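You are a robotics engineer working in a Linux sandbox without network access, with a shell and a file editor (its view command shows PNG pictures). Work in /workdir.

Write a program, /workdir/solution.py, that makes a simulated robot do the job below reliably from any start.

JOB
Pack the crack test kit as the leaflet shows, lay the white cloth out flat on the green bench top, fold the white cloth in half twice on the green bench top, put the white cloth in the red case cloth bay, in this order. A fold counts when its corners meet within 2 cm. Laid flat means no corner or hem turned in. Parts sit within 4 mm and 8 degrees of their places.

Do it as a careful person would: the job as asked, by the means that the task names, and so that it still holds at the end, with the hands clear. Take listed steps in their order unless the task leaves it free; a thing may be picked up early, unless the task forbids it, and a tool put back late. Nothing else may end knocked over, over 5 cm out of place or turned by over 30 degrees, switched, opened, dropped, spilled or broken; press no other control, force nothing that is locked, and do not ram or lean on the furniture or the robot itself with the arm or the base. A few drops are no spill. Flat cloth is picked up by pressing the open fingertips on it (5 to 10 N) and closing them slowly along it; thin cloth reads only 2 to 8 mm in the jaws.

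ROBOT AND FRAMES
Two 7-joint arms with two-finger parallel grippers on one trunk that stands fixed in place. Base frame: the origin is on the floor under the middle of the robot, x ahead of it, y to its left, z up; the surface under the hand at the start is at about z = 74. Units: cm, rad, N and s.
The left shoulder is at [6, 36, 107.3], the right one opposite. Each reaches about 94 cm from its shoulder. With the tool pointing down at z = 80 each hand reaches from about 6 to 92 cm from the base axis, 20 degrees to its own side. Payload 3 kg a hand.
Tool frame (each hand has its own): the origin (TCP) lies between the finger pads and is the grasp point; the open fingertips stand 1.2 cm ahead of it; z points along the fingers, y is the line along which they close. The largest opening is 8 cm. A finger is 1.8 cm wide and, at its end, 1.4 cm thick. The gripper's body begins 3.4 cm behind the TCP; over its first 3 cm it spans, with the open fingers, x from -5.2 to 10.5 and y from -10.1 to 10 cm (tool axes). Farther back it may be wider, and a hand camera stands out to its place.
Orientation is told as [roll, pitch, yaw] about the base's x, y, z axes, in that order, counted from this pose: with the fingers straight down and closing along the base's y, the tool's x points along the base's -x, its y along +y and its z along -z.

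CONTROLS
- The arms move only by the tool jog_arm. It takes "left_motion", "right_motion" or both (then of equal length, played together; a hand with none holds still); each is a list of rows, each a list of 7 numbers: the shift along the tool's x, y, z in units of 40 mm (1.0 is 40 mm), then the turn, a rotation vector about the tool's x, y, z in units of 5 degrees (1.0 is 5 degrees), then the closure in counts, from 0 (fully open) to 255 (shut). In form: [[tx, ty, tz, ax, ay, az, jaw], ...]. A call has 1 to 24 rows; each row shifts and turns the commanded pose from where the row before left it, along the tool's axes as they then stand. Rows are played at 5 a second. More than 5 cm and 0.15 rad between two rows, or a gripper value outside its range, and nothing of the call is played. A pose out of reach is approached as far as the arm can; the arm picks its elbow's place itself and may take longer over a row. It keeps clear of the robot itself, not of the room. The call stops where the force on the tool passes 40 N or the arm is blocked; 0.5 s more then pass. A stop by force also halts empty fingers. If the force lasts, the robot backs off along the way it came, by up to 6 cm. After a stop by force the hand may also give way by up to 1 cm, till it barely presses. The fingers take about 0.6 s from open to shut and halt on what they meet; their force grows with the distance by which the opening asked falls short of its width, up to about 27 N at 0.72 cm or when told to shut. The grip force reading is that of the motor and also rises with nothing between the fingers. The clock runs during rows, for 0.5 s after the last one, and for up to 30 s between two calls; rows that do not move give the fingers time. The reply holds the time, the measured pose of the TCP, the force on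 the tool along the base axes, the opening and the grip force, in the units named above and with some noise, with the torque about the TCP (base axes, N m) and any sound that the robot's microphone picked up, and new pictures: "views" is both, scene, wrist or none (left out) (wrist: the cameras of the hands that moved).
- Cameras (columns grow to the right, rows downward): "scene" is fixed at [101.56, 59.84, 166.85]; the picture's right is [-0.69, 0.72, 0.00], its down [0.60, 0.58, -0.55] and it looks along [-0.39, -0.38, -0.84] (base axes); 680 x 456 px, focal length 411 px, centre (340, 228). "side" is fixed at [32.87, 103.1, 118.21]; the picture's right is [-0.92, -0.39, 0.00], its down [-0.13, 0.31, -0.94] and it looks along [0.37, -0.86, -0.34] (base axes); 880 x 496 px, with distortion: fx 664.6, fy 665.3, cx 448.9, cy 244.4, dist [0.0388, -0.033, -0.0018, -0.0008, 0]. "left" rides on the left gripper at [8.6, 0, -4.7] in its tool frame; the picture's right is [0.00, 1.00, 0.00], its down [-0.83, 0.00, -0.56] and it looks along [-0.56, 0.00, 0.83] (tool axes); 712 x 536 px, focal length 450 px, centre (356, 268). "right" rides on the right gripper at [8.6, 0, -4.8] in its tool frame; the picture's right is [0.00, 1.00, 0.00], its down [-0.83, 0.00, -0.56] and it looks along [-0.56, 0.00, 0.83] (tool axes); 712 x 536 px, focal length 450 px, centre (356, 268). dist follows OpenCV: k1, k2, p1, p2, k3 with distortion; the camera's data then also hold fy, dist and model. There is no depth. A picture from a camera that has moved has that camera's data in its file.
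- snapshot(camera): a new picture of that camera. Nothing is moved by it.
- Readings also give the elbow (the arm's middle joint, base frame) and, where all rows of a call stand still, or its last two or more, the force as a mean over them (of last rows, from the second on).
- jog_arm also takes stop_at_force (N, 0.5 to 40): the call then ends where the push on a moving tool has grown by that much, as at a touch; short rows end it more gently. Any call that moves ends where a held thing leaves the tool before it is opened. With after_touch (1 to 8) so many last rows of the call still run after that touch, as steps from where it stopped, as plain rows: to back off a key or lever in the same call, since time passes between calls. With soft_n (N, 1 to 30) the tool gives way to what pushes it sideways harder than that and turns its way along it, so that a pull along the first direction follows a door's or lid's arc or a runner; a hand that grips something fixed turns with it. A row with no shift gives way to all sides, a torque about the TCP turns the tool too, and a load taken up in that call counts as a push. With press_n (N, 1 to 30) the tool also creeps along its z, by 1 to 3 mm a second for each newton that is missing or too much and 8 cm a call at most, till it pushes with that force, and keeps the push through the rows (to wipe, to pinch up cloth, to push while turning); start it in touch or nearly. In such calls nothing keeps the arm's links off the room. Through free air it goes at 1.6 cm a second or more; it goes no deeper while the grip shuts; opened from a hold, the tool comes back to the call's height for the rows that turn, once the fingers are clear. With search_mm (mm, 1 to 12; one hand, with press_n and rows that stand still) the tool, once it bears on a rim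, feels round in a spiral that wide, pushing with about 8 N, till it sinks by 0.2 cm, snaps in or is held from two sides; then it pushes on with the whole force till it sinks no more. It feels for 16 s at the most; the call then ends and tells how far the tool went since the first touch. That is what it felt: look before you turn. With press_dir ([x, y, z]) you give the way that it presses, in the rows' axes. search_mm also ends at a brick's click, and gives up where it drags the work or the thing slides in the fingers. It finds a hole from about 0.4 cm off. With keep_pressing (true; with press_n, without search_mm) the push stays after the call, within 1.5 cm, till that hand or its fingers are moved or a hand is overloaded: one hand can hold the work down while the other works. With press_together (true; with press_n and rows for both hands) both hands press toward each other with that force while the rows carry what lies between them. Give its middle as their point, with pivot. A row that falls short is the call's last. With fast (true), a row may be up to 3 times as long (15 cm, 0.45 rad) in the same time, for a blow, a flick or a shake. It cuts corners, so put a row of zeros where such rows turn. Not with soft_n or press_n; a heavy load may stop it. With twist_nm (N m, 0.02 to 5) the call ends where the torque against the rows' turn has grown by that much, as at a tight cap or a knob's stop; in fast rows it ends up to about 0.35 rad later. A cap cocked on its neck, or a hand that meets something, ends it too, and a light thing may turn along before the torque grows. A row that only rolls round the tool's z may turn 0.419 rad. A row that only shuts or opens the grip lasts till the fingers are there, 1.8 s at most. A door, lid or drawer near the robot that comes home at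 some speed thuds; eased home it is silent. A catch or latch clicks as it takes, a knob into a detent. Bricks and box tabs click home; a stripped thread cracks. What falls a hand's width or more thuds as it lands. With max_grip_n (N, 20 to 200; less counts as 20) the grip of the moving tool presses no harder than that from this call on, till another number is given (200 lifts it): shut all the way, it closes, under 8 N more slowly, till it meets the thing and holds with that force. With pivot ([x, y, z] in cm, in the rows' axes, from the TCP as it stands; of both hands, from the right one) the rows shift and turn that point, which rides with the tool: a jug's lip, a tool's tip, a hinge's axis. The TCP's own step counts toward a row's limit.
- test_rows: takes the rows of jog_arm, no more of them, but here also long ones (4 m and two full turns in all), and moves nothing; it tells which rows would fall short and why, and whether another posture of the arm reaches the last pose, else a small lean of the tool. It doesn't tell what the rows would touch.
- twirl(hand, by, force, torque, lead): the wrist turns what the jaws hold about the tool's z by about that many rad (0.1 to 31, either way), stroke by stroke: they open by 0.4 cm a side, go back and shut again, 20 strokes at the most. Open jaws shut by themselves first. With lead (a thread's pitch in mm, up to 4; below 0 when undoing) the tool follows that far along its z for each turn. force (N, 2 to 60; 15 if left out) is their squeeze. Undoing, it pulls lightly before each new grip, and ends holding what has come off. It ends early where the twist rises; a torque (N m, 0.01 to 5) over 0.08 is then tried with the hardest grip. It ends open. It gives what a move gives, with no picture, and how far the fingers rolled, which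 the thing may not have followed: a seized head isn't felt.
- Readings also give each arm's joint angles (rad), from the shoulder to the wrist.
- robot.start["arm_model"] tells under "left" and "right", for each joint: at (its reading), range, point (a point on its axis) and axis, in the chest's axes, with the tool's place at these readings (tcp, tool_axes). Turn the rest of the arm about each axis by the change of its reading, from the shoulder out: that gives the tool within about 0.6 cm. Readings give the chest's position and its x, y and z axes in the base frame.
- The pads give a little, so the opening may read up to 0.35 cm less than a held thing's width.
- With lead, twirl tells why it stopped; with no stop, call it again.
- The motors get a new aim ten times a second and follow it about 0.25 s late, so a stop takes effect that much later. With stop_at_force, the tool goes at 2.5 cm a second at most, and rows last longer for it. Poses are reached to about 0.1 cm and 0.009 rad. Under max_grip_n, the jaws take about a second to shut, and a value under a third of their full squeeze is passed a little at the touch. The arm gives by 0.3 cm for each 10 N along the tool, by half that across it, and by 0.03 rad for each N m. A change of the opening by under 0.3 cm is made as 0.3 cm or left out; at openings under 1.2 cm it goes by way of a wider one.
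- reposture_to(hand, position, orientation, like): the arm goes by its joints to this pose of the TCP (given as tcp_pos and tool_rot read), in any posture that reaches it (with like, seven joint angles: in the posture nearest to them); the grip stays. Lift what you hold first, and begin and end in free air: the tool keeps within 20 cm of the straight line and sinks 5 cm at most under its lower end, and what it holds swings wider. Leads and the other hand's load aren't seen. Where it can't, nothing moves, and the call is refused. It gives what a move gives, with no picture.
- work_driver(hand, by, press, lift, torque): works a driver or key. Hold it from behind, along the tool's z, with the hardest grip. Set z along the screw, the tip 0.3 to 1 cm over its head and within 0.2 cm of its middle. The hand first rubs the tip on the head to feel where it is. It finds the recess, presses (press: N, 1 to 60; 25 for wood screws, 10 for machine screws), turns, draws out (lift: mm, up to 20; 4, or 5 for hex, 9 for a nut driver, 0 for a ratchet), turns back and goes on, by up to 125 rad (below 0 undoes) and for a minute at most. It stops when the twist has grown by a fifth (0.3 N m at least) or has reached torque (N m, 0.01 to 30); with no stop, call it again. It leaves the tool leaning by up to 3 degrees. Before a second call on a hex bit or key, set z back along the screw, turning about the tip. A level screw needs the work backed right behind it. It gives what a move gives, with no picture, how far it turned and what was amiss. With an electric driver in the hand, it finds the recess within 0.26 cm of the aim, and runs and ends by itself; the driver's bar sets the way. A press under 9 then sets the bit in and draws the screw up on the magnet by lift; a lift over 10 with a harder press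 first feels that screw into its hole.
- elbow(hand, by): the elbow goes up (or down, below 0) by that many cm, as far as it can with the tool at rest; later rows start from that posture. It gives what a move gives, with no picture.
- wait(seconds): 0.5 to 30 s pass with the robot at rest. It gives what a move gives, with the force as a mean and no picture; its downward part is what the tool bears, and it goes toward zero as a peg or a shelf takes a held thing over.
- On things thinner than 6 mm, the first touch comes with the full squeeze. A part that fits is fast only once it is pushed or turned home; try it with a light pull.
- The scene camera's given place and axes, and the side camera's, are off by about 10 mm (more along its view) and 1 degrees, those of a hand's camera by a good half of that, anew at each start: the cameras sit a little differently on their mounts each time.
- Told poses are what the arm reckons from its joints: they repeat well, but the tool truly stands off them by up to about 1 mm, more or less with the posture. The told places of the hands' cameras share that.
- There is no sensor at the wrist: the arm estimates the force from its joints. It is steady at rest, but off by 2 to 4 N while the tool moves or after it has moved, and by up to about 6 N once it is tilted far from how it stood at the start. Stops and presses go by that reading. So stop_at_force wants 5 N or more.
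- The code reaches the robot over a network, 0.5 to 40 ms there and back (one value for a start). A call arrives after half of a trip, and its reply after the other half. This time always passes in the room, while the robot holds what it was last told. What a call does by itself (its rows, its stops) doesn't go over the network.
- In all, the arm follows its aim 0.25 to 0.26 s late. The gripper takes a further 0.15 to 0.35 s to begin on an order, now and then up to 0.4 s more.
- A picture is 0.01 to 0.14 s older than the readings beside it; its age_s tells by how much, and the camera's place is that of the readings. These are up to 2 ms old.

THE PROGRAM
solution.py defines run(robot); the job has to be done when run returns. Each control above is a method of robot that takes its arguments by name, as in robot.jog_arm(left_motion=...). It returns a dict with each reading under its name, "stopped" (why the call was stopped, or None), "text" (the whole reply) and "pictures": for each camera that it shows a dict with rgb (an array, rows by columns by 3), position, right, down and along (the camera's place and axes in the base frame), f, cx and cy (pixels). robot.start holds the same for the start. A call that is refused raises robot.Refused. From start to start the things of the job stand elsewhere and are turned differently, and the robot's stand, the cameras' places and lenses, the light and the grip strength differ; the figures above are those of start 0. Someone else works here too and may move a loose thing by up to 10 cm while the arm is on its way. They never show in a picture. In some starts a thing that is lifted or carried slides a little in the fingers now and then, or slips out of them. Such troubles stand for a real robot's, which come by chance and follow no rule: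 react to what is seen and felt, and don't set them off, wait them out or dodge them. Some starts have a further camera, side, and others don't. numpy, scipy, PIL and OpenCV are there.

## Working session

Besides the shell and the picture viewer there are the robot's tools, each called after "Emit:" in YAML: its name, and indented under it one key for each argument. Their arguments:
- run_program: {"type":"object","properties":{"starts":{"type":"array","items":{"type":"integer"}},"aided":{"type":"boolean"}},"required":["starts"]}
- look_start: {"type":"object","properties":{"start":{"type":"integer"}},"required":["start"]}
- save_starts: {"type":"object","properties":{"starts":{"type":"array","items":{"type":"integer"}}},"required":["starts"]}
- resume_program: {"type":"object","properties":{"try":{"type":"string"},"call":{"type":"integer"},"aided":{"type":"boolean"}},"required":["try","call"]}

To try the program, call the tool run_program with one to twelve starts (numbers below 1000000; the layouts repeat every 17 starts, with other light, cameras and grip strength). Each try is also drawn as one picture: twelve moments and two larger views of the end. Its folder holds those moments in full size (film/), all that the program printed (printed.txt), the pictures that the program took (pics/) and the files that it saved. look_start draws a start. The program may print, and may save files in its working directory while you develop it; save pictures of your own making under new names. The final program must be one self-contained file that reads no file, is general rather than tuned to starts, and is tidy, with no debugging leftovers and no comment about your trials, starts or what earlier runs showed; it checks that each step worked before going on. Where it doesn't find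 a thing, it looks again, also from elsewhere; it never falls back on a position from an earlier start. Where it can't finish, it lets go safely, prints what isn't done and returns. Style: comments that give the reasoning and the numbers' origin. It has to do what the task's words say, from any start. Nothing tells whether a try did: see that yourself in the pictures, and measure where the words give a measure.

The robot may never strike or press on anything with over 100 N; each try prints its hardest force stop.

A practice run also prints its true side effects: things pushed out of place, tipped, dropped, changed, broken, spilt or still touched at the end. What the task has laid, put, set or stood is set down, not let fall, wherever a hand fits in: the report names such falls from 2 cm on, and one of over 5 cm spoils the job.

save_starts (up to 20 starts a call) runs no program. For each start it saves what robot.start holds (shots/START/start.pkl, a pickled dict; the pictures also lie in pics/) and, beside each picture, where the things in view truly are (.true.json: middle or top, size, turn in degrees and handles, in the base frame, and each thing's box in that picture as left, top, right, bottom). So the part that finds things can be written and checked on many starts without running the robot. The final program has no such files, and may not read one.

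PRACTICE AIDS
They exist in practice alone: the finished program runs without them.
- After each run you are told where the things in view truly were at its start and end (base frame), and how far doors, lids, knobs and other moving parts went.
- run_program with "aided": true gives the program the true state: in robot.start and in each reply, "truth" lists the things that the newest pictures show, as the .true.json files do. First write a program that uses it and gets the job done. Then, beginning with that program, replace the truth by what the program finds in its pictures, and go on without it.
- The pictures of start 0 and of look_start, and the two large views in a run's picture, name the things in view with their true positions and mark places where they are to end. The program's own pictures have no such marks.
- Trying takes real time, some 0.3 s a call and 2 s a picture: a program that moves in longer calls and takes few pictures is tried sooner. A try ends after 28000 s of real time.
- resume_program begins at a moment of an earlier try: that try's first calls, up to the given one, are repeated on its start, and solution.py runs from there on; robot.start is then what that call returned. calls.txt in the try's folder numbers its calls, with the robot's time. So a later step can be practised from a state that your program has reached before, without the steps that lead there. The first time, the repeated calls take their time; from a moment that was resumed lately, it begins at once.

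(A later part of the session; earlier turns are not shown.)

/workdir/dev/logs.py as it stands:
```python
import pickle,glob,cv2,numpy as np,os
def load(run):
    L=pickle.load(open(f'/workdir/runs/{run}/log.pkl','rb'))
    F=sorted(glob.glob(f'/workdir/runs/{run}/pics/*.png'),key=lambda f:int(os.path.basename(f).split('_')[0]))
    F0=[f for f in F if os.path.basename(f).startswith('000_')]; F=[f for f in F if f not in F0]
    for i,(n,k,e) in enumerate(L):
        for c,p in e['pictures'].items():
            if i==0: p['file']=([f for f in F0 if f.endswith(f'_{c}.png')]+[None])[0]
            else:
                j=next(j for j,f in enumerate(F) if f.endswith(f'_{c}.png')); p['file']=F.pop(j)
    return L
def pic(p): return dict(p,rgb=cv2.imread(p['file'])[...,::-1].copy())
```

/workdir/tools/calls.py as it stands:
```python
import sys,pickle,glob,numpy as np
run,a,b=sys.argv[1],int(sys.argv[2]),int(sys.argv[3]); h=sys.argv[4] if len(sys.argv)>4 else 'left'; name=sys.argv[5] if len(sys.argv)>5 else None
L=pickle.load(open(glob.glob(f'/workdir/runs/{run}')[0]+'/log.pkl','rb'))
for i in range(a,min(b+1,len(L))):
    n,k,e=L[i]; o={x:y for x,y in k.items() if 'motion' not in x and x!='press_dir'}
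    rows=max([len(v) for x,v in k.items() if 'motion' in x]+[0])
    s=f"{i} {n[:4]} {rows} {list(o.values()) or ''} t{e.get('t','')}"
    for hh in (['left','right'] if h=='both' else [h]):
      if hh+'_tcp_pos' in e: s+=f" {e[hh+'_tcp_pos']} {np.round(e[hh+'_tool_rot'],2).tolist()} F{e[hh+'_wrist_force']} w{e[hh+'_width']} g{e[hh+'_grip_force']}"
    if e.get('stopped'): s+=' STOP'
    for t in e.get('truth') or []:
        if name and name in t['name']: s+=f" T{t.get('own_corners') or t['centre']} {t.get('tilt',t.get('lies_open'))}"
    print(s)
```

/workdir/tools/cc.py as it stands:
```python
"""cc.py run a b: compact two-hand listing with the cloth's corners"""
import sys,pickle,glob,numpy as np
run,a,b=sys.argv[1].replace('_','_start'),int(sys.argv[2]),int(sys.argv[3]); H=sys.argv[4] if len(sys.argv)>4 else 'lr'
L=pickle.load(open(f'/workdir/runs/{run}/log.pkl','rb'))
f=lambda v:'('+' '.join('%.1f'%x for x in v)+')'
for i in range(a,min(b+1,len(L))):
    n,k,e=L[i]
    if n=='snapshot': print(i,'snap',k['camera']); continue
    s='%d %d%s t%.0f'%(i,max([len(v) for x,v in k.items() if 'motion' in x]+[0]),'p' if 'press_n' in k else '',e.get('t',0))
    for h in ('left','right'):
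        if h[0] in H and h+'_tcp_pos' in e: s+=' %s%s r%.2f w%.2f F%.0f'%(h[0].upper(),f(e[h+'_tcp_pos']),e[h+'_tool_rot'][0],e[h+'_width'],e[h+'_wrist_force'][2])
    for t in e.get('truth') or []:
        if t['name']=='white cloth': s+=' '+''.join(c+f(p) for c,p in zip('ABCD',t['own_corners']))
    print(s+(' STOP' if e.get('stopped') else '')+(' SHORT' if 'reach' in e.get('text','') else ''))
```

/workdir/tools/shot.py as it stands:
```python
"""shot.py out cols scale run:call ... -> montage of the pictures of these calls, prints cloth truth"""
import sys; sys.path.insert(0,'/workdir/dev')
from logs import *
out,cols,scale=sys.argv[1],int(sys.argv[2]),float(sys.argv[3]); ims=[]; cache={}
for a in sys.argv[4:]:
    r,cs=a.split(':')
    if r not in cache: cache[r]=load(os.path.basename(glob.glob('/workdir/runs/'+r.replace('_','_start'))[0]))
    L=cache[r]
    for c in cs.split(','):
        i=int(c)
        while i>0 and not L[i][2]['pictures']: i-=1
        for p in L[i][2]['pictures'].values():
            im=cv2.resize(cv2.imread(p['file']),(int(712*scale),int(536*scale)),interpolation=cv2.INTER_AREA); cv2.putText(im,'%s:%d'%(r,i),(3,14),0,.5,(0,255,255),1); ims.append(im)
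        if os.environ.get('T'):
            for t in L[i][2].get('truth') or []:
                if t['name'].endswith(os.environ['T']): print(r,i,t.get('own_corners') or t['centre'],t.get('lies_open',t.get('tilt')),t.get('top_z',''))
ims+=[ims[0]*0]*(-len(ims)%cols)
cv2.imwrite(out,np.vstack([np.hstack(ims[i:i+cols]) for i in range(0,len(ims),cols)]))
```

View /workdir/view/a.png

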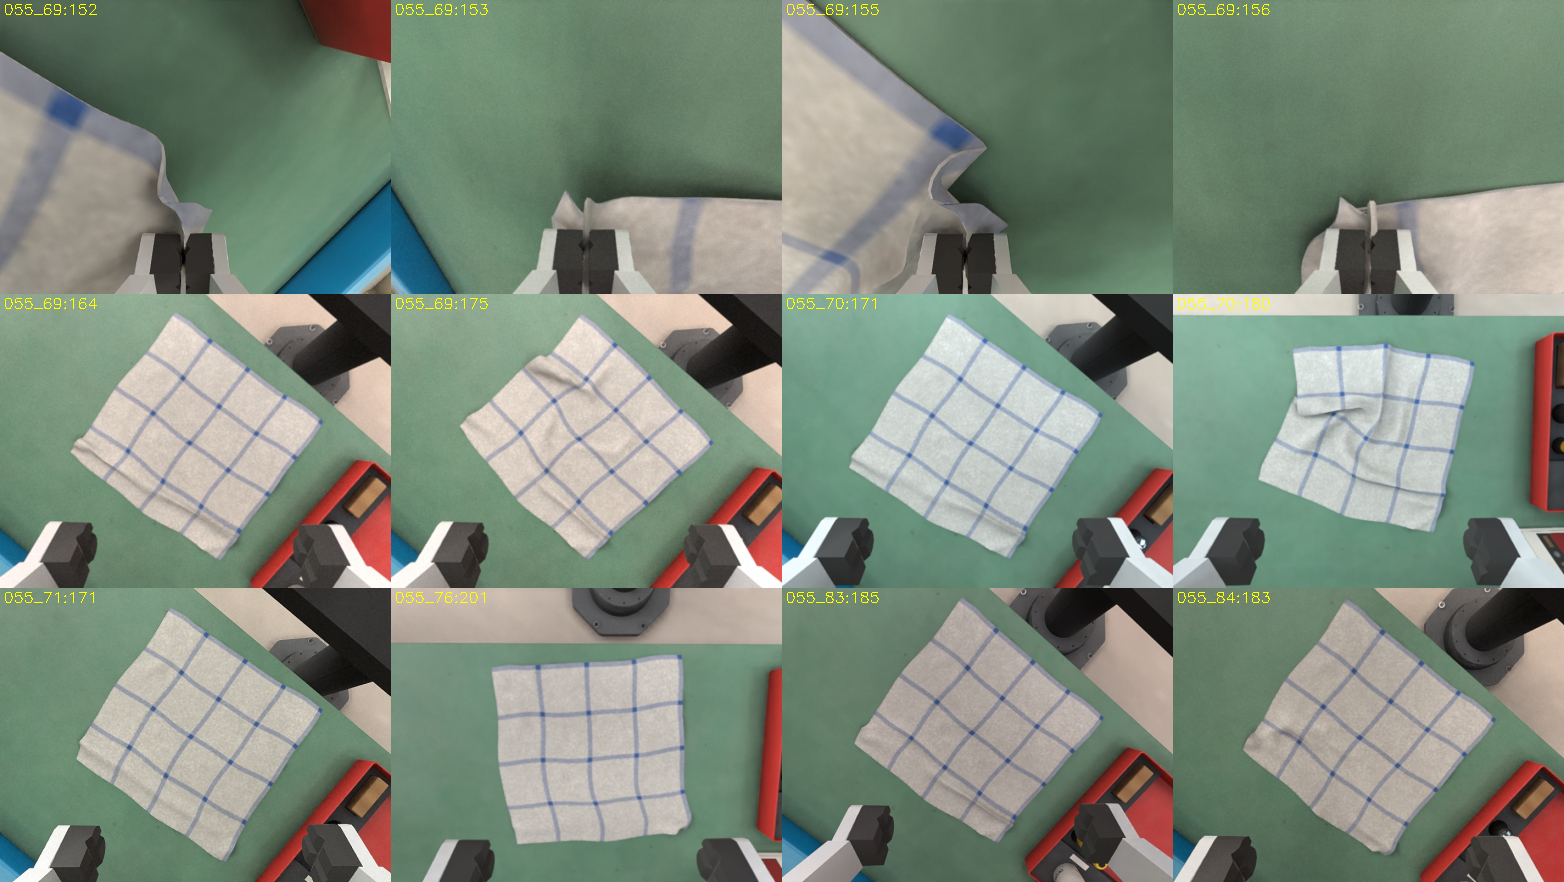

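```bash
cd /workdir; for s in 76 79 82; do echo "== $s"; sed -n '/CLOTH strip/,$p' runs/055_start$s/notes.txt | grep -E "CLOTH|LAYERS|plan|near end|STOP|Error|Unfin" | sed 's/\], \[/|/g; s/, / /g' | cut -c1-160 | head -24; done
```

```text
== 76
[271 525s] CLOTH strip 37.0/37.2 [[53.0 -29.8 74.2|53.0 -28.7 74.1|52.7 8.5 74.1|53.0 7.2 74.3]] 0.51 75.50
[280 551s] plan (1 -1.0 5.6 20)
[284 561s] CLOTH before 37.9 [[87.7 -16.7 74.2|86.7 -17.2 74.1|53.4 -32.9 74.1|54.4 -32.1 74.3]] 0.52 75.60
[295 592s] plan (-1 -1.0 7.4 20)
[299 602s] CLOTH before 37.6 [[88.1 -15.9 74.1|87.5 -16.6 74.1|54.9 -33.6 74.1|56.0 -32.8 74.3]] 0.52 75.60
[306 614s] CLOTH pinched 32.2 [[86.0 -17.2 74.1|85.3 -18.0 74.1|57.3 -31.4 76.9|56.9 -30.9 76.5]] 0.45 78.40
[306 614s] LAYERS True [[-0.03 -0.22 -0.43]
[309 620s] CLOTH hanging 3.5 [[42.4 -12.8 67.6|40.8 -11.6 67.0|40.7 -15.1 101.4|40.7 -14.4 100.9]] 0.06 102.90
[311 625s] CLOTH laid 28.7 [[44.3 -11.7 74.1|43.8 -10.4 74.4|72.1 -14.9 83.0|72.0 -14.2 82.6]] 0.38 84.50
[314 628s] near end [ 47.5  -12.65] 0.00 {'left': np.float64(-2.3499999999999774) 'right': -0.0}
[314 628s] CLOTH near end 15.8 [[44.2 -11.6 74.1|43.7 -10.3 74.4|58.8 -15.1 82.6|58.8 -14.5 82.1]] 0.30 84.10
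[316 631s] CLOTH landed 11.5 [[44.2 -11.6 74.1|43.7 -10.3 74.4|55.2 -11.0 78.6|54.9 -10.3 78.2]] 0.26 79.80
[318 634s] CLOTH opened 11.1 [[44.2 -11.6 74.1|43.7 -10.3 74.4|54.8 -11.1 76.5|53.7 -11.2 75.1]] 0.26 77.80
[320 636s] CLOTH wide 11.1 [[44.2 -11.6 74.1|43.7 -10.3 74.4|54.8 -11.1 76.5|53.8 -11.2 75.1]] 0.26 77.70
[322 637s] CLOTH released 11.1 [[44.2 -11.6 74.1|43.7 -10.3 74.4|54.8 -11.1 76.5|53.8 -11.2 75.1]] 0.26 77.70
[326 646s] CLOTH square 11.1 [[44.2 -11.6 74.1|43.7 -10.3 74.4|54.8 -11.1 76.5|53.8 -11.2 75.1]] 0.26 77.70
[336 668s] CLOTH turned 10.2 [[65.8 -12.1 74.1|64.6 -12.8 74.4|63.8 -2.6 76.4|64.2 -3.2 75.1]] 0.26 77.80
    if s.t > s.cap: raise RuntimeError('cap')
RuntimeError: cap
== 79
[244 454s] CLOTH strip 1.1/1.0 [[51.2 -5.0 74.5|49.7 -42.4 74.5|50.1 -43.3 74.1|50.2 -5.4 74.2]] 0.52 75.60
[255 486s] plan (-1 1.6 9.2 20)
[259 496s] CLOTH before 38.2 [[47.7 -39.0 74.5|81.9 -24.0 74.5|82.5 -23.3 74.1|48.5 -39.7 74.1]] 0.52 75.60
[266 506s] CLOTH pinched 33.5 [[49.9 -37.7 74.3|79.8 -24.6 74.5|80.4 -23.8 74.1|50.3 -38.4 74.1]] 0.46 77.80
[266 506s] LAYERS False [[-2.51 -1.5  -2.6 ]
[285 542s] plan (-1 1.6 9.2 20)
[289 552s] CLOTH before 38.1 [[48.0 -39.5 74.4|81.6 -23.4 74.6|82.2 -22.7 74.1|48.8 -39.8 74.2]] 0.52 75.60
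[296 567s] CLOTH pinched 32.7 [[50.3 -38.2 74.4|79.8 -25.5 74.4|80.2 -24.9 74.1|50.5 -38.6 74.1]] 0.45 77.70
[296 567s] LAYERS False [[-1.99 -2.06 -2.56]
[302 598s] plan (-1 1.6 9.2 20)
[306 607s] CLOTH before 35.9 [[47.8 -40.0 74.5|79.9 -25.5 74.5|80.4 -24.9 74.1|48.2 -40.2 74.2]] 0.49 76.30
[313 620s] CLOTH pinched 32.4 [[51.2 -38.5 74.6|79.0 -25.9 74.4|79.4 -25.2 74.1|50.0 -38.9 74.1]] 0.45 77.60
[313 620s] LAYERS False [[-0.35 -1.95 -2.35]
== 82
[180 323s] CLOTH strip 1.4/1.2 [[35.9 9.0 74.1|34.8 -28.1 74.3|35.2 -29.2 74.1|34.8 8.2 74.1]] 0.52 75.50
[189 351s] plan (1 -1.0 5.6 20)
[193 360s] CLOTH before 38.1 [[39.3 -11.7 74.1|76.3 -14.2 74.3|77.3 -14.0 74.1|40.1 -12.8 74.1]] 0.51 75.60
[200 371s] CLOTH pinched 34.5 [[41.6 -11.4 74.2|75.5 -12.8 77.8|76.0 -13.5 75.2|42.3 -12.5 74.1]] 0.47 77.80
[200 371s] LAYERS True [[ 0.19 -0.7   1.25]
[203 375s] near end [ 41.67 -12.59] -0.03 {'left': np.float64(1.4210854715202004e-14) 'right': np.float64(-0.2499999999999849)}
[203 375s] CLOTH near end 9.5 [[41.6 -11.4 74.1|50.6 -12.5 83.3|51.0 -12.8 79.8|42.3 -12.5 74.1]] 0.27 83.30
[205 379s] CLOTH landed 6.6 [[41.5 -11.7 74.1|45.8 -11.5 78.9|48.1 -12.0 75.7|42.3 -12.7 74.1]] 0.27 78.90
[207 381s] CLOTH opened 6.7 [[41.5 -11.7 74.1|45.1 -10.4 79.2|48.2 -11.7 75.4|42.3 -12.8 74.1]] 0.27 79.20
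[210 387s] CLOTH released 2.9 [[39.8 -10.8 74.2|39.9 -10.5 75.1|42.7 -10.9 76.2|40.5 -12.0 74.1]] 0.27 76.50
    return see_cloth(w near=corner + CLOTH_SIDE / 4 * (heading(angle) + left_of(heading(angle))) distance=36)
    raise Unfinished("the cloth is not to be seen")
<run_path>.Unfinished: the cloth is not to be seen
```

```bash
cd /workdir; python tools/shot.py view/a.png 4 0.55 055_79:265,266 055_82:199,200,205,207,210 055_82:214 055_76:305,306,316,318,320,326 055_82:216,219; python tools/cc.py 055_79 259 266 r
```

```text
259 snap right
260 3 t498 R(52.5 -36.6 78.0) r-0.00 w6.19 F0 A(47.7 -39.0 74.5)B(81.9 -24.0 74.5)C(82.5 -23.3 74.1)D(48.5 -39.7 74.1)
261 3 t499 R(52.5 -36.5 76.2) r-0.00 w6.19 F1 A(47.7 -38.9 74.5)B(81.9 -24.0 74.5)C(82.5 -23.3 74.1)D(48.5 -39.6 74.2)
262 13p t502 R(52.6 -36.4 75.6) r-0.01 w6.19 F21 A(47.8 -38.8 74.1)B(81.8 -23.9 74.5)C(82.4 -23.1 74.1)D(48.7 -39.5 74.0)
263 6p t505 R(52.7 -36.3 75.6) r-0.01 w1.01 F21 A(50.0 -37.6 74.2)B(79.8 -24.4 74.4)C(80.4 -23.6 74.1)D(50.7 -38.5 74.1)
264 3 t506 R(52.4 -36.2 76.9) r0.00 w0.97 F0 A(49.9 -37.7 74.3)B(79.8 -24.6 74.5)C(80.4 -23.8 74.1)D(50.3 -38.4 74.1)
265 snap left
266 snap right
```

View /workdir/view/a.png

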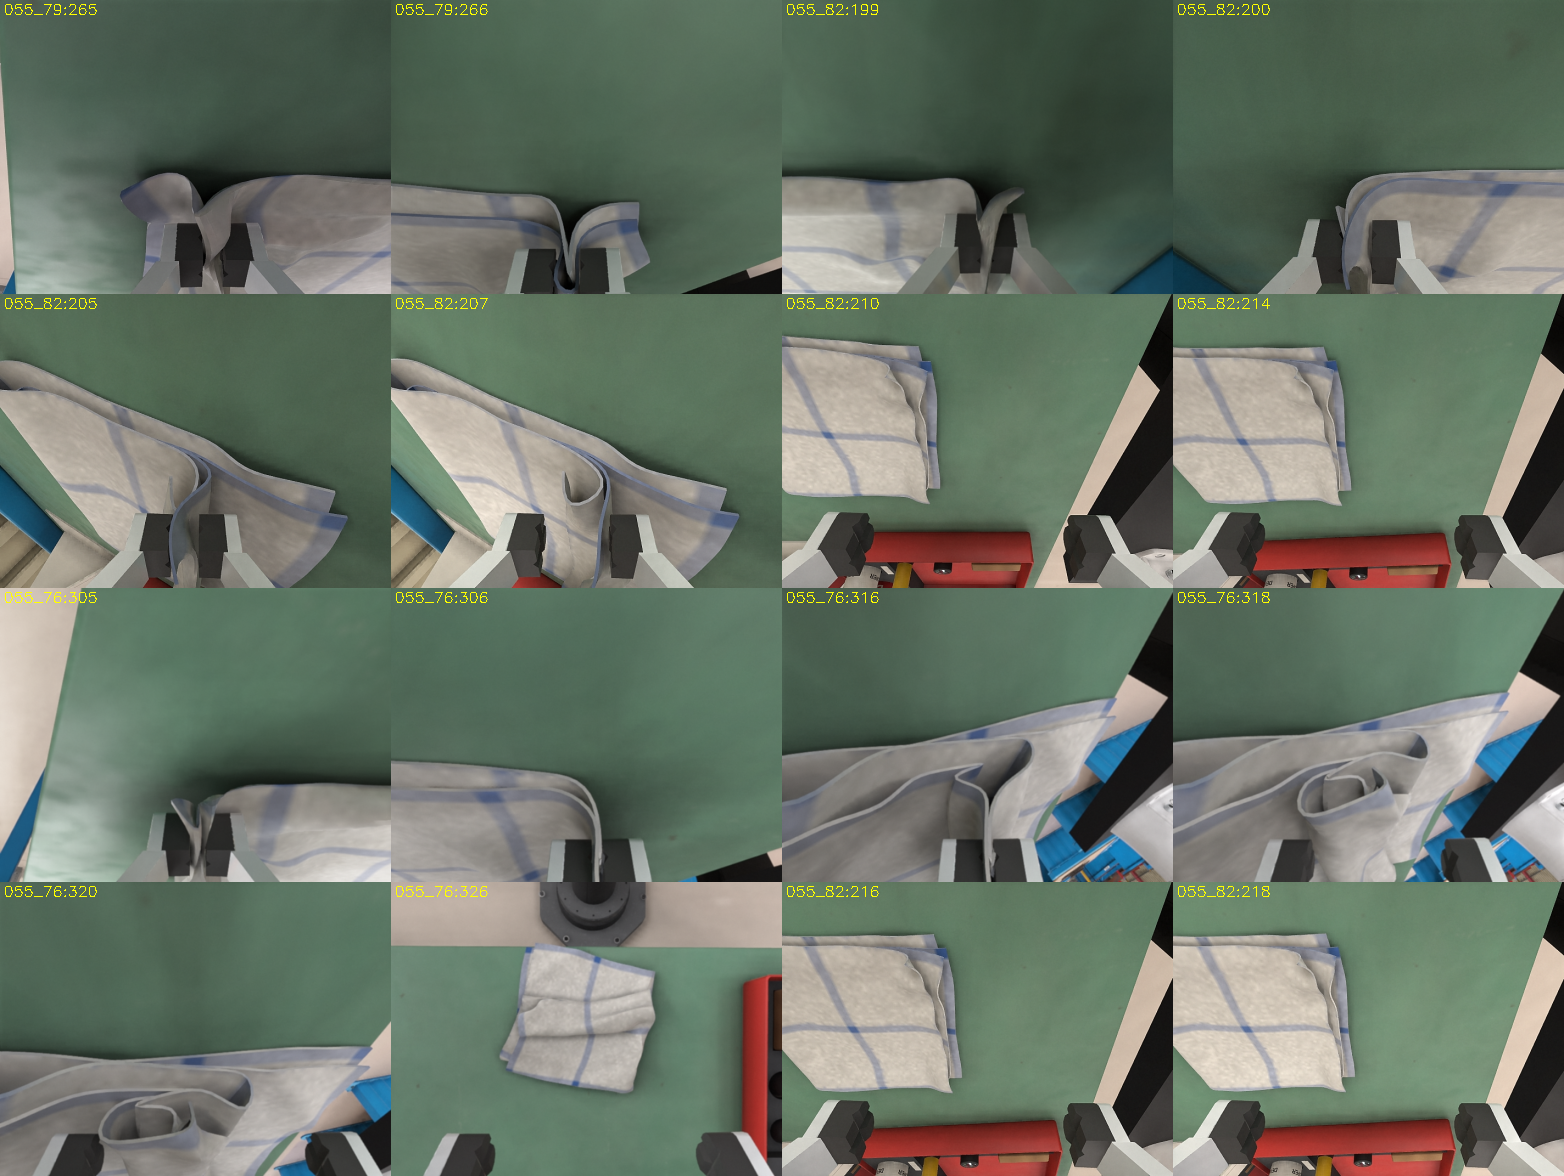

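```bash
cd /workdir; python tools/cc.py 055_82 208 216 r | cut -c1-70; python - <<'E'
import pickle
L=pickle.load(open('/workdir/runs/055_start82/log.pkl','rb'))
for i in (209,211,212,213,215):
    e=L[i][2]; print(i,L[i][0],e.get('right_joint angles'),(e.get('text') or '')[:0], [l for l in (e.get('text') or '').split('\n') if 'row' in l or 'reach' in l][:2])
E
grep -E "STOP" runs/055_start8[12]/notes.txt | cut -c1-260; echo; sed -n '/take.*white/,$p' runs/055_start73/notes.txt | head -5; grep -nE "white|take|transfer|STOP|find_again" runs/055_start73/notes.txt | cut -c1-200 | sed -n '8,40p'
```

```text
208 19 t386 R(36.4 -10.5 76.7) r-0.01 w8.00 F-0 A(39.8 -10.8 74.2)B(39
209 3 t387 R(36.5 -10.6 87.9) r-0.00 w8.00 F-2 A(39.8 -10.8 74.2)B(39.
210 snap right
211 16 t391 R(36.4 -10.6 87.9) r-0.01 w8.00 F-1 A(39.8 -10.8 74.2)B(39
212 0 t392 R(36.4 -10.6 87.9) r-0.01 w8.00 F-1 A(39.8 -10.8 74.2)B(39.
213 14 t394 R(37.5 -10.1 88.7) r-0.00 w8.00 F1 A(39.8 -10.8 74.2)B(39.
214 snap right
215 10 t395 R(37.6 -10.1 88.8) r-0.00 w8.00 F0 A(39.8 -10.8 74.2)B(39.
216 snap right
209 jog_arm [1.054, 0.307, -0.588, 2.299, -2.485, -0.574, 1.557]  []
211 jog_arm [1.058, 0.309, -0.59, 2.297, -2.487, -0.574, 1.56]  []
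212 reposture_to [1.058, 0.309, -0.59, 2.297, -2.487, -0.574, 1.56]  []
213 jog_arm [0.698, 0.291, -0.127, 2.197, -2.854, -0.569, 2.047]  ['right hand out of reach, approached as far as the arm can: row 2 (row 2: joint 5, 6, 7 at its end (1 is at the shoulder); short by 0.6 cm and 0.035 rad)']
215 jog_arm [0.703, 0.291, -0.134, 2.194, -2.855, -0.571, 2.056]  ['right hand out of reach, approached as far as the arm can: row 2 (row 2: joint 5, 6, 7 at its end (1 is at the shoulder); short by 3.8 cm and 0.122 rad)']
runs/055_start81/notes.txt:[55 104s] STOP stopped in row 17 (left hand): the force on the tool changed by as much as was asked; the commanded pose now lies on the row's line, as far along as the tool got
runs/055_start81/notes.txt:[80 138s] STOP stopped in row 18 (left hand): the force on the tool changed by as much as was asked; the commanded pose now lies on the row's line, as far along as the tool got
runs/055_start81/notes.txt:[96 161s] STOP stopped in row 10 (left hand): the force on the tool changed by as much as was asked; the commanded pose now lies on the row's line, as far along as the tool got
runs/055_start81/notes.txt:[167 285s] STOP stopped in row 9 (left hand): the force on the tool changed by as much as was asked; the commanded pose now lies on the row's line, as far along as the tool got
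runs/055_start81/notes.txt:[233 426s] STOP stopped in row 6 (right hand): the force on the tool passed its limit at 40 N (the readings are from after the stop); the commanded pose is now the measured one
runs/055_start81/notes.txt:[262 487s] STOP stopped in row 10 (right hand): the force on the tool passed its limit at 40 N (the readings are from after the stop); the commanded pose is now the measured one
runs/055_start81/notes.txt:[330 651s] STOP stopped in row 2 (right hand): the force on the tool passed its limit at 40 N (the readings are from after the stop); the commanded pose is now the measured one
runs/055_start82/notes.txt:[38 82s] STOP stopped in row 17 (left hand): the force on the tool changed by as much as was asked; the commanded pose now lies on the row's line, as far along as the tool got
runs/055_start82/notes.txt:[91 155s] STOP stopped in row 10 (left hand): the force on the tool changed by as much as was asked; the commanded pose now lies on the row's line, as far along as the tool got
runs/055_start82/notes.txt:[148 248s] STOP stopped in row 9 (left hand): the force on the tool changed by as much as was asked; the commanded pose now lies on the row's line, as far along as the tool got

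[65 120s] take  -> (white can[44.21, 1.61, 76.8] -)
[66 122s] STOP stopped in row 5 (left hand): the held thing left the tool; the commanded pose is now the measured one
[68 123s] find_in_fingers (white can[48.95, 6.68, 92.81] 0.15 False) -> (white can[49.04, 6.69, 92.95] 0.04)
[71 129s] transfer  -> False
[75 134s] is_there  -> False
36:[58 112s] plan_transfer  -> (0.17 P[44.5, 1.6, 86.5] y-0.70 t0.00 r0.00 g6.4 P[67.5, 26.3, 86.9] y-0.70 t0.00 r0.00 g5.6)
37:[65 120s] find_in_fingers (white can[44.29, 1.7, 76.95] 0.10 False) -> (white can[44.21, 1.61, 76.8] 0.99)
38:[65 120s] take  -> (white can[44.21, 1.61, 76.8] -)
39:[66 122s] STOP stopped in row 5 (left hand): the held thing left the tool; the commanded pose is now the measured one
40:[68 123s] find_in_fingers (white can[48.95, 6.68, 92.81] 0.15 False) -> (white can[49.04, 6.69, 92.95] 0.04)
41:[71 129s] transfer  -> False
44:[85 151s] search_part  -> (white can[40.8, -3.15, 74.0] 0.57)
45:[85 151s] search_part  -> (white can[32.78, -12.99, 76.6] up[0.65, 0.76, 0.0] 0.76)
49:[85 151s] find_again  -> None
50:[85 151s] plan_transfer  -> (3.43 P[41.1, -3.1, 78.4] y0.87 t-0.77 r0.00 g6.4 P[53.5, -3.1, 86.9] y-2.10 t0.80 r0.00 g5.6)
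51:[85 151s] plan_transfer  -> (2.21 P[41.1, -3.1, 78.4] y0.87 t-0.77 r0.00 g6.4 P[53.5, -3.1, 86.9] y1.70 t0.80 r0.00 g5.6)
52:[89 180s] take  -> None
53:[89 180s] transfer  -> False
55:[94 191s] find_again  -> None
56:[94 191s] plan_transfer  -> (3.44 P[41.0, -3.0, 78.4] y0.89 t-0.77 r0.00 g6.4 P[53.5, -3.1, 86.9] y-2.10 t0.80 r0.00 g5.6)
57:[94 191s] plan_transfer  -> (2.21 P[41.0, -3.0, 78.4] y0.89 t-0.77 r0.00 g6.4 P[53.5, -3.1, 86.9] y1.70 t0.80 r0.00 g5.6)
58:[98 206s] take  -> None
59:[98 206s] transfer  -> False
61:[103 217s] find_again  -> None
62:[103 217s] plan_transfer  -> (3.47 P[40.9, -2.8, 78.4] y0.93 t-0.77 r0.00 g6.4 P[53.5, -3.1, 86.9] y-2.10 t0.80 r0.00 g5.6)
63:[103 217s] plan_transfer  -> (2.21 P[40.9, -2.8, 78.4] y0.93 t-0.77 r0.00 g6.4 P[53.5, -3.1, 86.9] y1.70 t0.80 r0.00 g5.6)
64:[107 232s] take  -> None
65:[107 232s] transfer  -> False
67:[112 243s] find_again  -> None
68:[112 243s] plan_transfer  -> (3.47 P[40.8, -2.8, 78.4] y0.94 t-0.77 r0.00 g6.4 P[53.5, -3.1, 86.9] y-2.10 t0.80 r0.00 g5.6)
69:[112 243s] plan_transfer  -> (2.21 P[40.8, -2.8, 78.4] y0.94 t-0.77 r0.00 g6.4 P[53.5, -3.1, 86.9] y1.70 t0.80 r0.00 g5.6)
70:[116 257s] take  -> None
71:[116 257s] transfer  -> False
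73:[121 268s] find_again  -> None
74:[121 268s] plan_transfer  -> (3.47 P[40.7, -2.9, 78.4] y0.94 t-0.77 r0.00 g6.4 P[53.5, -3.1, 86.9] y-2.10 t0.80 r0.00 g5.6)
75:[121 268s] plan_transfer  -> (2.21 P[40.7, -2.9, 78.4] y0.94 t-0.77 r0.00 g6.4 P[53.5, -3.1, 86.9] y1.70 t0.80 r0.00 g5.6)
76:[125 282s] take  -> None
77:[125 282s] transfer  -> False
```

```bash
cd /workdir; python tools/calls.py 055_start73 84 98 right "white dev" | cut -c1-210; python tools/calls.py 055_start81 231 234 right | cut -c1-200;python tools/calls.py 055_start81 260 263 right | cut -c1-200; python tools/calls.py 055_start81 329 331 right | cut -c1-200; python tools/shot.py view/a.png 3 0.6 055_73:89,92,94; python - <<'E'
import pickle
L=pickle.load(open('/workdir/runs/055_start81/log.pkl','rb'))
for i in (232,233,261,262,329,330):
    e=L[i][2]; print(i,e.get('right_joint angles'),e.get('right_elbow'),e.get('left_tcp_pos'),[l[:200] for l in (e.get('text') or '').split('\n') if 'row' in l or 'sound' in l][:2])
E
```

```text
84 jog_ 14  t150.8 [36.0, -52.01, 110.09] [-0.0, 0.0, 0.0] F[0.6, -1.5, -1.3] w7.99 g0.0 T[38.5, -6.2, 76.6] 90
85 snap 0 ['left'] t T[38.5, -6.2, 76.6] 90
86 jog_ 17  t174.3 [36.0, -52.0, 110.09] [-0.0, 0.0, 0.0] F[1.2, 0.0, 1.0] w7.99 g0.1 T[38.5, -6.2, 76.6] 90
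87 repo 0 ['left', [36.0, 52.0, 110.0], [0.0, -0.0, 0.0], [-0.49, -0.85, 0.0, 2.6, 0.0, 1.4, -0.49]] t176.1 [35.99, -51.99, 110.1] [-0.0, 0.0, 0.0] F[0.6, -0.4, -0.2] w7.99 g0.1 T[38.5, -6.2, 76.6] 90
88 jog_ 16  t179.8 [40.76, -3.16, 84.4] [-0.01, 0.77, 0.87] F[1.0, -1.6, -0.5] w7.99 g0.1 T[38.5, -6.2, 76.6] 90
89 snap 0 ['right'] t T[38.5, -6.2, 76.6] 90
90 jog_ 16  t183.8 [36.28, -52.0, 110.16] [0.0, 0.0, 0.0] F[0.0, -1.9, -0.8] w7.99 g0.1 T[38.5, -6.2, 76.6] 90
91 jog_ 19  t188.1 [36.3, -52.0, 110.12] [0.0, 0.0, 0.0] F[0.1, -1.5, -0.2] w7.99 g0.0 T[38.5, -6.2, 76.6] 90
92 snap 0 ['left'] t T[38.5, -6.2, 76.6] 90
93 jog_ 11  t191.0 [36.33, -51.98, 110.12] [0.0, 0.0, 0.0] F[0.9, -1.7, 0.3] w7.99 g0.0 T[38.5, -6.2, 76.6] 90
94 snap 0 ['left'] t T[38.5, -6.2, 76.6] 90
95 jog_ 20  t196.6 [36.36, -51.98, 110.11] [0.0, 0.0, 0.01] F[1.2, -2.8, -1.7] w7.99 g0.1 T[38.5, -6.2, 76.6] 90
96 repo 0 ['left', [36.0, 52.0, 110.0], [0.0, -0.0, 0.0], [-0.49, -0.85, 0.0, 2.6, 0.0, 1.4, -0.49]] t202.2 [36.35, -51.99, 110.11] [0.0, 0.0, 0.01] F[1.2, -2.0, -1.2] w7.99 g0.1 T[38.5, -6.2, 76.6] 90
97 jog_ 16  t206.1 [40.76, -3.0, 84.27] [0.0, 0.77, 0.9] F[0.1, -0.5, 0.4] w7.99 g0.1 T[38.5, -6.2, 76.6] 90
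98 snap 0 ['right'] t T[38.5, -6.2, 76.6] 90
231 jog_ 3  t423.0 [40.06, -37.23, 77.93] [0.0, -0.01, -0.02] F[0.6, -0.9, 0.2] w4.97 g0.0
232 jog_ 3  t424.1 [40.07, -37.21, 76.19] [0.0, -0.01, -0.02] F[0.8, -0.2, -0.3] w4.97 g0.1
233 jog_ 13 [12] t425.6 [40.27, -37.21, 75.51] [0.0, -0.01, -0.02] F[2.5, -0.9, 1.1] w4.97 g0.0 STOP
234 jog_ 4  t427.7 [40.23, -37.25, 87.85] [-0.0, -0.01, -0.02] F[-0.6, -2.1, 0.9] w4.97 g0.1
260 jog_ 3  t483.2 [42.67, -39.22, 77.77] [0.0, -0.0, 1.06] F[0.3, -1.5, -0.1] w4.97 g0.0
261 jog_ 3  t484.4 [42.65, -39.19, 75.96] [0.0, -0.0, 1.06] F[0.3, -0.7, 1.3] w4.97 g0.0
262 jog_ 13 [12] t486.8 [42.66, -39.28, 75.46] [0.0, -0.0, 1.06] F[0.1, 0.2, 3.4] w4.97 g0.1 STOP
263 jog_ 4  t488.9 [42.77, -39.21, 87.94] [0.0, -0.0, 1.06] F[-0.3, -0.8, -0.6] w4.97 g0.1
329 jog_ 13 [20] t649.6 [41.64, -45.34, 75.55] [-0.02, -0.19, 2.01] F[-3.2, -1.4, 21.2] w6.85 g0.1
330 jog_ 7 [20] t650.8 [41.76, -45.4, 75.59] [-0.03, -0.2, 2.01] F[-0.9, 0.0, 9.4] w6.05 g0.0 STOP
331 jog_ 3  t652.5 [41.73, -45.37, 77.72] [-0.03, -0.2, 2.01] F[1.3, -1.0, -0.4] w0.0 g24.7
232 [0.152, 0.302, -0.04, 2.819, 0.599, 0.019, -0.466] [23.11, -33.67, 135.0] [60.97, -18.31, 76.04] []
233 [0.113, 0.332, -0.002, 2.805, 0.611, -0.002, -0.482] [23.98, -33.99, 134.5] [61.07, -18.4, 75.45] ['stopped in row 6 (right hand): the force on the tool passed its limit at 40 N (the readings are from after the stop); the commanded pose is now the measured one']
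261 [0.162, 0.337, -0.12, 2.74, 0.553, 0.077, -1.567] [24.1, -34.01, 134.39] [61.02, -12.62, 76.16] []
262 [0.133, 0.358, -0.091, 2.731, 0.565, 0.065, -1.581] [24.7, -34.31, 134.01] [61.14, -12.63, 75.43] ['stopped in row 10 (right hand): the force on the tool passed its limit at 40 N (the readings are from after the stop); the commanded pose is now the measured one']
329 [-0.265, 0.342, 0.04, 2.665, 0.59, 0.281, -2.815] [23.82, -40.49, 134.3] [36.74, -31.8, 75.47] []
330 [-0.278, 0.34, 0.052, 2.667, 0.602, 0.279, -2.831] [23.69, -40.58, 134.28] [37.02, -31.86, 75.53] ['stopped in row 2 (right hand): the force on the tool passed its limit at 40 N (the readings are from after the stop); the commanded pose is now the measured one']
```

View /workdir/view/a.png

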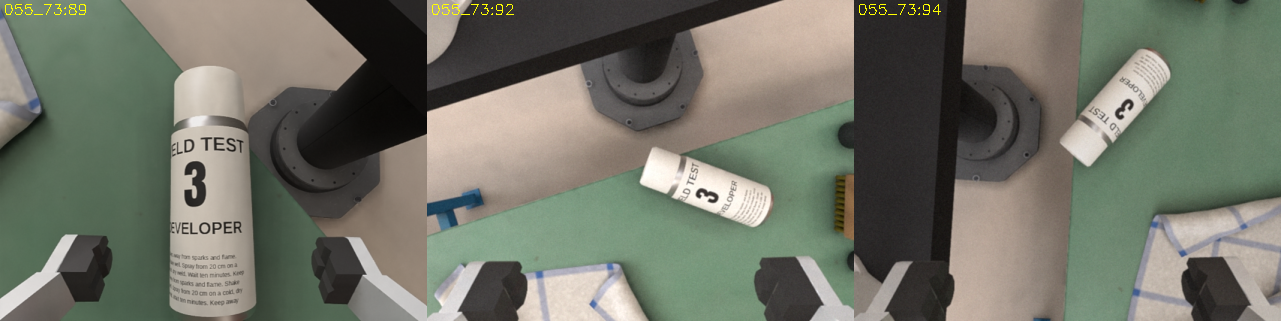

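```bash
cd /workdir; sed -n '/^class Kind/,/^def search_leaflet/p' dev/m4_things.py | head -215; sed -n '/^COLOURS\|^def \|^class \|    def /p' dev/m3_vision.py
```

```text
class Kind:
    """A part as it stands. Sections are (from height, to height, radius, colour), the main one first;
    the brush is a block whose half width stands in for the radius. depth is how far below its top
    the TCP goes, and mark the radius of a round button or lens on that top."""
    name: str
    sections: tuple
    depth: float
    mark: float = 0.0
    half_length: float = 0.0

    @property
    def height(self):
        return max(section[1] for section in self.sections)

    @property
    def radius(self):
        return max(section[2] for section in self.sections)

    @property
    def width(self):
        """Between the fingers, which hold the top section."""
        return 2 * max(self.sections, key=lambda section: section[1])[2]


# In the leaflet's order. The sizes here and in Case were measured in the hand cameras' pictures.
KINDS = [Kind(colour + " can", ((0.72, 11.0, 2.6, colour), (11.67, 14.9, 2.42, colour)), 2.4) for colour in ("blue", "red", "white")]
KINDS += [Kind("torch", ((3.55, 11.07, 1.19, "yellow"), (0.0, 2.4, 1.57, "dark")), 2.4, mark=0.58),
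          Kind("magnifier", ((2.15, 4.55, 1.49, "glossy"), (0.0, 1.3, 1.81, "dark")), 1.15, mark=1.16),
          Kind("brush", ((1.95, 3.97, 1.26, "wood"),), 1.7, half_length=3.9)]


def circle(radius, z, angles):
    c, s = np.cos(angles), np.sin(angles)
    return np.c_[radius * c, radius * s, z + 0 * c], np.c_[-s, c, 0 * c]


def rectangle(half_x, half_y, z, count=12):
    corners = np.array([[1, 1, 1], [-1, 1, 1], [-1, -1, 1], [1, -1, 1]]) * [half_x, half_y, z]
    sides = np.roll(corners, -1, 0) - corners
    points = corners[:, None] + np.linspace(0.12, 0.88, count)[:, None] * sides[:, None]
    return points.reshape(-1, 3), np.repeat(unit(sides), count, 0)


def round_outline(kind, eye):
    """The outline of each section of a turned part, in the part's frame: two sides and two half rims."""
    bearing, distance = math.atan2(eye[1], eye[0]), math.hypot(eye[0], eye[1])
    curves = [(*circle(kind.mark, kind.height, np.arange(24) * math.pi / 12), UP, None, kind.mark > 0 and eye[2] > kind.height + 4)]
    for low, high, radius, colour in kind.sections:
        side, beside = math.acos(min(radius / max(distance, 0.1), 1)), distance > radius + 0.3
        middle, fan = UP * (low + high) / 2, np.linspace(-0.93, 0.93, 21)
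        for z, faces_eye in ((low, eye[2] < low), (high, eye[2] > high)):
            outer = z in (0, kind.height)
            if faces_eye:
                curves.append((*circle(radius, z, bearing + math.pi + (math.pi - side) * fan), middle, colour, outer))
            else:
                curves.append((*circle(radius, z, bearing + side * fan), middle, colour, beside and (outer or colour not in ("dark", "glossy"))))
        heights = np.linspace(low + 0.15, high - 0.15, 7 + 4 * round((high - low) / 3))
        for angle in (bearing - side, bearing + side):
            curves.append((circle(radius, heights, angle + 0 * heights)[0], UP, middle, colour, beside))
    return curves


def block_outline(kind, eye):
    """The outline of the brush's block: the edges between a face turned to the eye and one turned away."""
    low, high, half_width, colour = kind.sections[0]
    middle, half = UP * (low + high) / 2, np.array([kind.half_length, half_width, (high - low) / 2])
    curves = []
    for along, direction in enumerate(np.eye(3)):
        for signs in lattice([-1, 1], [-1, 1]):
            corner = np.insert(signs, along, 0)
            steps = np.linspace(-0.85, 0.85, (21, 13, 13)[along])[:, None] * direction
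            curves.append((middle + (corner + steps) * half, direction, middle, colour, (corner * (eye - middle) > half).sum() == 1))
    return curves


@dataclass(frozen=True)
class Part:
    """A part somewhere: the middle of its foot, its own axes (z from the foot to the top), and how
    deep it is sunk in a pocket."""
    kind: Kind
    foot: np.ndarray
    axes: np.ndarray
    sunk: float = 0.0

    @property
    def yaw(self):
        return math.atan2(self.axes[1, 0], self.axes[0, 0])

    @property
    def upright(self):
        return self.axes[2, 2] > 0.9

    @property
    def balls(self):
        """Centres of balls of the part's radius that fill it."""
        kind = self.kind
        ends = max(kind.half_length - 1, 0)
        local = lattice(np.linspace(-ends, ends, 1 + int(2 * ends)), [0], np.linspace(1, kind.height - 1, int(kind.height)))
        return self.foot + local @ self.axes.T

    @property
    def column(self):
        kind = self.kind
        if self.upright:
            half = (kind.half_length, kind.radius) if kind.half_length else (0.0, 0.0)
            return Column(self.foot[:2], self.foot[2] + kind.height, half, 0.0 if kind.half_length else kind.radius, self.yaw)
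        middle, size, angle = cv2.minAreaRect(self.balls[:, :2].astype(np.float32))
        return Column(np.array(middle), self.balls[:, 2].max() + kind.radius, tuple(np.array(size) / 2), kind.radius, math.radians(angle))

    def corrected(self, x):
        return replace(self, foot=self.foot + x[:3], axes=Rotation.from_rotvec(x[3:]).as_matrix() @ self.axes)

    @property
    def frame(self):
        return self.foot, self.axes

    def own_edges(self, eye):
        edges = Edges.of((block_outline if self.kind.half_length else round_outline)(self.kind, (eye - self.foot) @ self.axes))
        return replace(edges, shown=edges.shown & (edges.points[:, 2] >= self.sunk))

    def fitted(self, views, spread=(0.5, 0.5, 0, 0, 0, 0.15), screens=(), reaches=(0.5, 0.25, 0.1)):
        """The part where the pictures show it, and their support. By default it stays on its footing."""
        x, support = fit_edges(views, self.corrected, spread, reaches, screens)
        return self.corrected(x), support


def is_there(part, views, screens):
    """Whether the pictures show the part at its place: by its colour, by its edges (but a dark part
    has none against the foam), and in a pocket by the red floor being covered."""
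    low, high, radius, colour = part.kind.sections[0]
    seen, support = part.fitted(views, (0.2, 0.2, 0, 0, 0, 0.05), screens, (0.4, 0.2, 0.1))
    outlined = support > 0.45 and np.linalg.norm(seen.foot - part.foot) < (0.6 if part.sunk else 1.2)
    if part.sunk and part.kind.half_length:
        # With one end on the rim the block still covers its pocket, but half of its edges are astray.
        outlined &= support > 0.6
    body = part.foot + lattice([0], [0], np.linspace(max(low, part.sunk) + 0.5, high - 0.3, 6)) @ part.axes.T
    floor = part.foot + circle(0.6 * radius, 0, np.arange(6) * math.pi / 3)[0]
    coloured, dark, red, green = agreement(views, lambda eye: [(colour, body), ("dark", floor), ("red", floor), ("bench", floor)])
    if part.sunk and colour == "glossy":
        return dark > 0.1 and red + green < 0.15
    return coloured > 0.3 and outlined and (not part.sunk or colour == "red" or red < 0.3)


def grounds(kind):
    """The colours of bench, case and foam, as far as the part stands out from them."""
    return [colour for colour in ("bench", "red", "dark") if all(colour != section[3] for section in kind.sections)]


def part_spots(kind, feet, axes, eye):
    """Spots on a part, by section, and spots 0.7 cm outside its outline, for many placings of it."""
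    if kind.half_length:
        # Of the brush, the block, the brass tufts unless it stands on them, and spots 1.1 cm off its upright faces.
        vertical, lengthwise = axes[0, 2], [-3.0, -1.0, 1.0, 3.0]
        beside = [lattice([-5.0, 5.0], [-0.6, 0.6], [3.0]), lattice(lengthwise, [-2.4, 2.4], [3.0]), lattice(lengthwise, [0], [5.1])]
        local = [("wood", lattice([-3.4, -1.2, 1.2, 3.4], [-0.8, 0.8], [2.5, 3.6]))]
        local += [("yellow", lattice(lengthwise, [-0.6, 0.6], [0.4, 1.0]))] if vertical[2] < 0.5 else []
        outside = [spots for spots, up in zip(beside, vertical) if abs(up) < 0.5]
    else:
        # A turned part is taken in axes whose x points away from the eye.
        along, sight = axes[..., 2], feet - eye
        away = unit(sight - dot(sight, along)[:, None] * along) * np.where(dot(sight, along) < 0, 1, -1)[:, None]
        axes = np.stack([away, np.cross(along, away), along], -1)
        local = [(colour, lattice([0], [-0.6 * radius, 0, 0.6 * radius], np.linspace(low + 0.4, high - 0.3, 4)))
                 for low, high, radius, colour in kind.sections]
        outside = [lattice([0], [-radius - 0.7, radius + 0.7], [low, high]) for low, high, radius, _ in kind.sections]
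        outside += [circle(kind.width / 2 + 0.7, kind.height + 0.3, np.array([-0.7, 0, 0.7]))[0],
                    circle(-kind.radius - 0.7, -0.3, np.array([-0.7, 0, 0.7]))[0]]
    local += [(colour, np.vstack(outside)) for colour in grounds(kind)]
    return [(colour, feet[:, None] + points @ axes.transpose(0, 2, 1)) for colour, points in local]


def search_part(kind, views, places, attitude, others):
    """The best supported placing of a part, in that attitude and turned any way, with its main section
    over one of the places (points on the surface that bears it)."""
    (low, high, _, colour), (resting, height, period) = kind.sections[0], attitude
    middles = places + UP * height
    middles = middles[agreement(views, lambda eye: [(colour, middles[:, None])])[0] > 0.3]
    for other in others:
        middles = middles[other.column.distance(middles * [1, 1, 0]) > 1.0]
    all_axes = np.repeat([turn_z(yaw) @ resting for yaw in np.arange(0, period, 0.15)], len(middles), axis=0)
    feet = np.resize(middles, (len(all_axes), 3)) - all_axes[:, :, 2] * (low + high) / 2
    scores = np.zeros(len(feet))
    for first in range(0, len(feet), 20000):
        some = slice(first, first + 20000)
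        inside, outside = np.split(agreement(views, lambda eye: part_spots(kind, feet[some], all_axes[some], eye)), [-len(grounds(kind))])
        scores[some] = (inside[0] + inside.mean(0)) / 2 * (0.25 + 0.75 * np.minimum(outside.sum(0), 1))
    found = [(None, 0.0)]
    while len(found) < 7 and scores.max(initial=0) > 0.3 and found[-1][1] < 0.8:
        best = scores.argmax()
        part, support = Part(kind, feet[best], all_axes[best]).fitted(views, screens=others, reaches=(0.8, 0.5, 0.35, 0.2, 0.1))
        found.append((part, math.sqrt(support * scores[best])))
        scores[np.linalg.norm(feet - feet[best], axis=1) < 0.7] = 0
    return max(found, key=lambda option: option[1])


def attitudes(kind):
    """The ways in which a part can rest, standing first: its axes, the height of its main section's
    middle, and the turn after which it looks the same again."""
    low, high, radius, _ = kind.sections[0]
    # A part with a wide foot lies with its top a little low.
    sag = 0.0 if kind.radius - kind.width / 2 < 0.25 else math.atan2(kind.radius - kind.width / 2, kind.height - kind.sections[1][1])
    ways = [((0, 0, 0), (low + high) / 2, math.pi if kind.half_length else 0.1),
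            ((-math.pi / 2 - sag, 0, 0), (kind.radius + radius) / 2, 2 * math.pi)]
    if kind.half_length:
        ways += [((0, math.pi / 2, 0), kind.half_length, 2 * math.pi), ((math.pi, 0, 0), (high - low) / 2, math.pi)]
    return [(Rotation.from_rotvec(turn).as_matrix(), height, period) for turn, height, period in ways]


@dataclass(frozen=True)
class Case:
    """The case, with the can pockets along its far wall and the small pockets along its right wall."""
    middle: np.ndarray
    yaw: float

    FLOOR, CAN_FOAM, LOW_FOAM, WALL = 74.4, 78.0, 76.4, 78.8
COLOURS = {"bench": ((-0.16, 0.12), (-0.14, 0.11), (-0.85, 0.5)),
class Camera:
    def __init__(self):
class View:
    def __init__(self, picture, camera, hand_pose):
    def _beside_fingers(self):
    def frame(self, mount=None):
    def eye(self):
    def project(self, points, mount=None):
    def map(self, colour):
    def read(self, pixels, colour):
    def snap(self, edges, reach, mount=None):
class Edges:
    def of(curves):
    def placed(self, origin, axes):
def behind(parts, points, eye):
def agreement(views, spots):
def fit_edges(views, model, spread, reaches, screens=(), mount=lambda x: None):
        def misses(x):
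```

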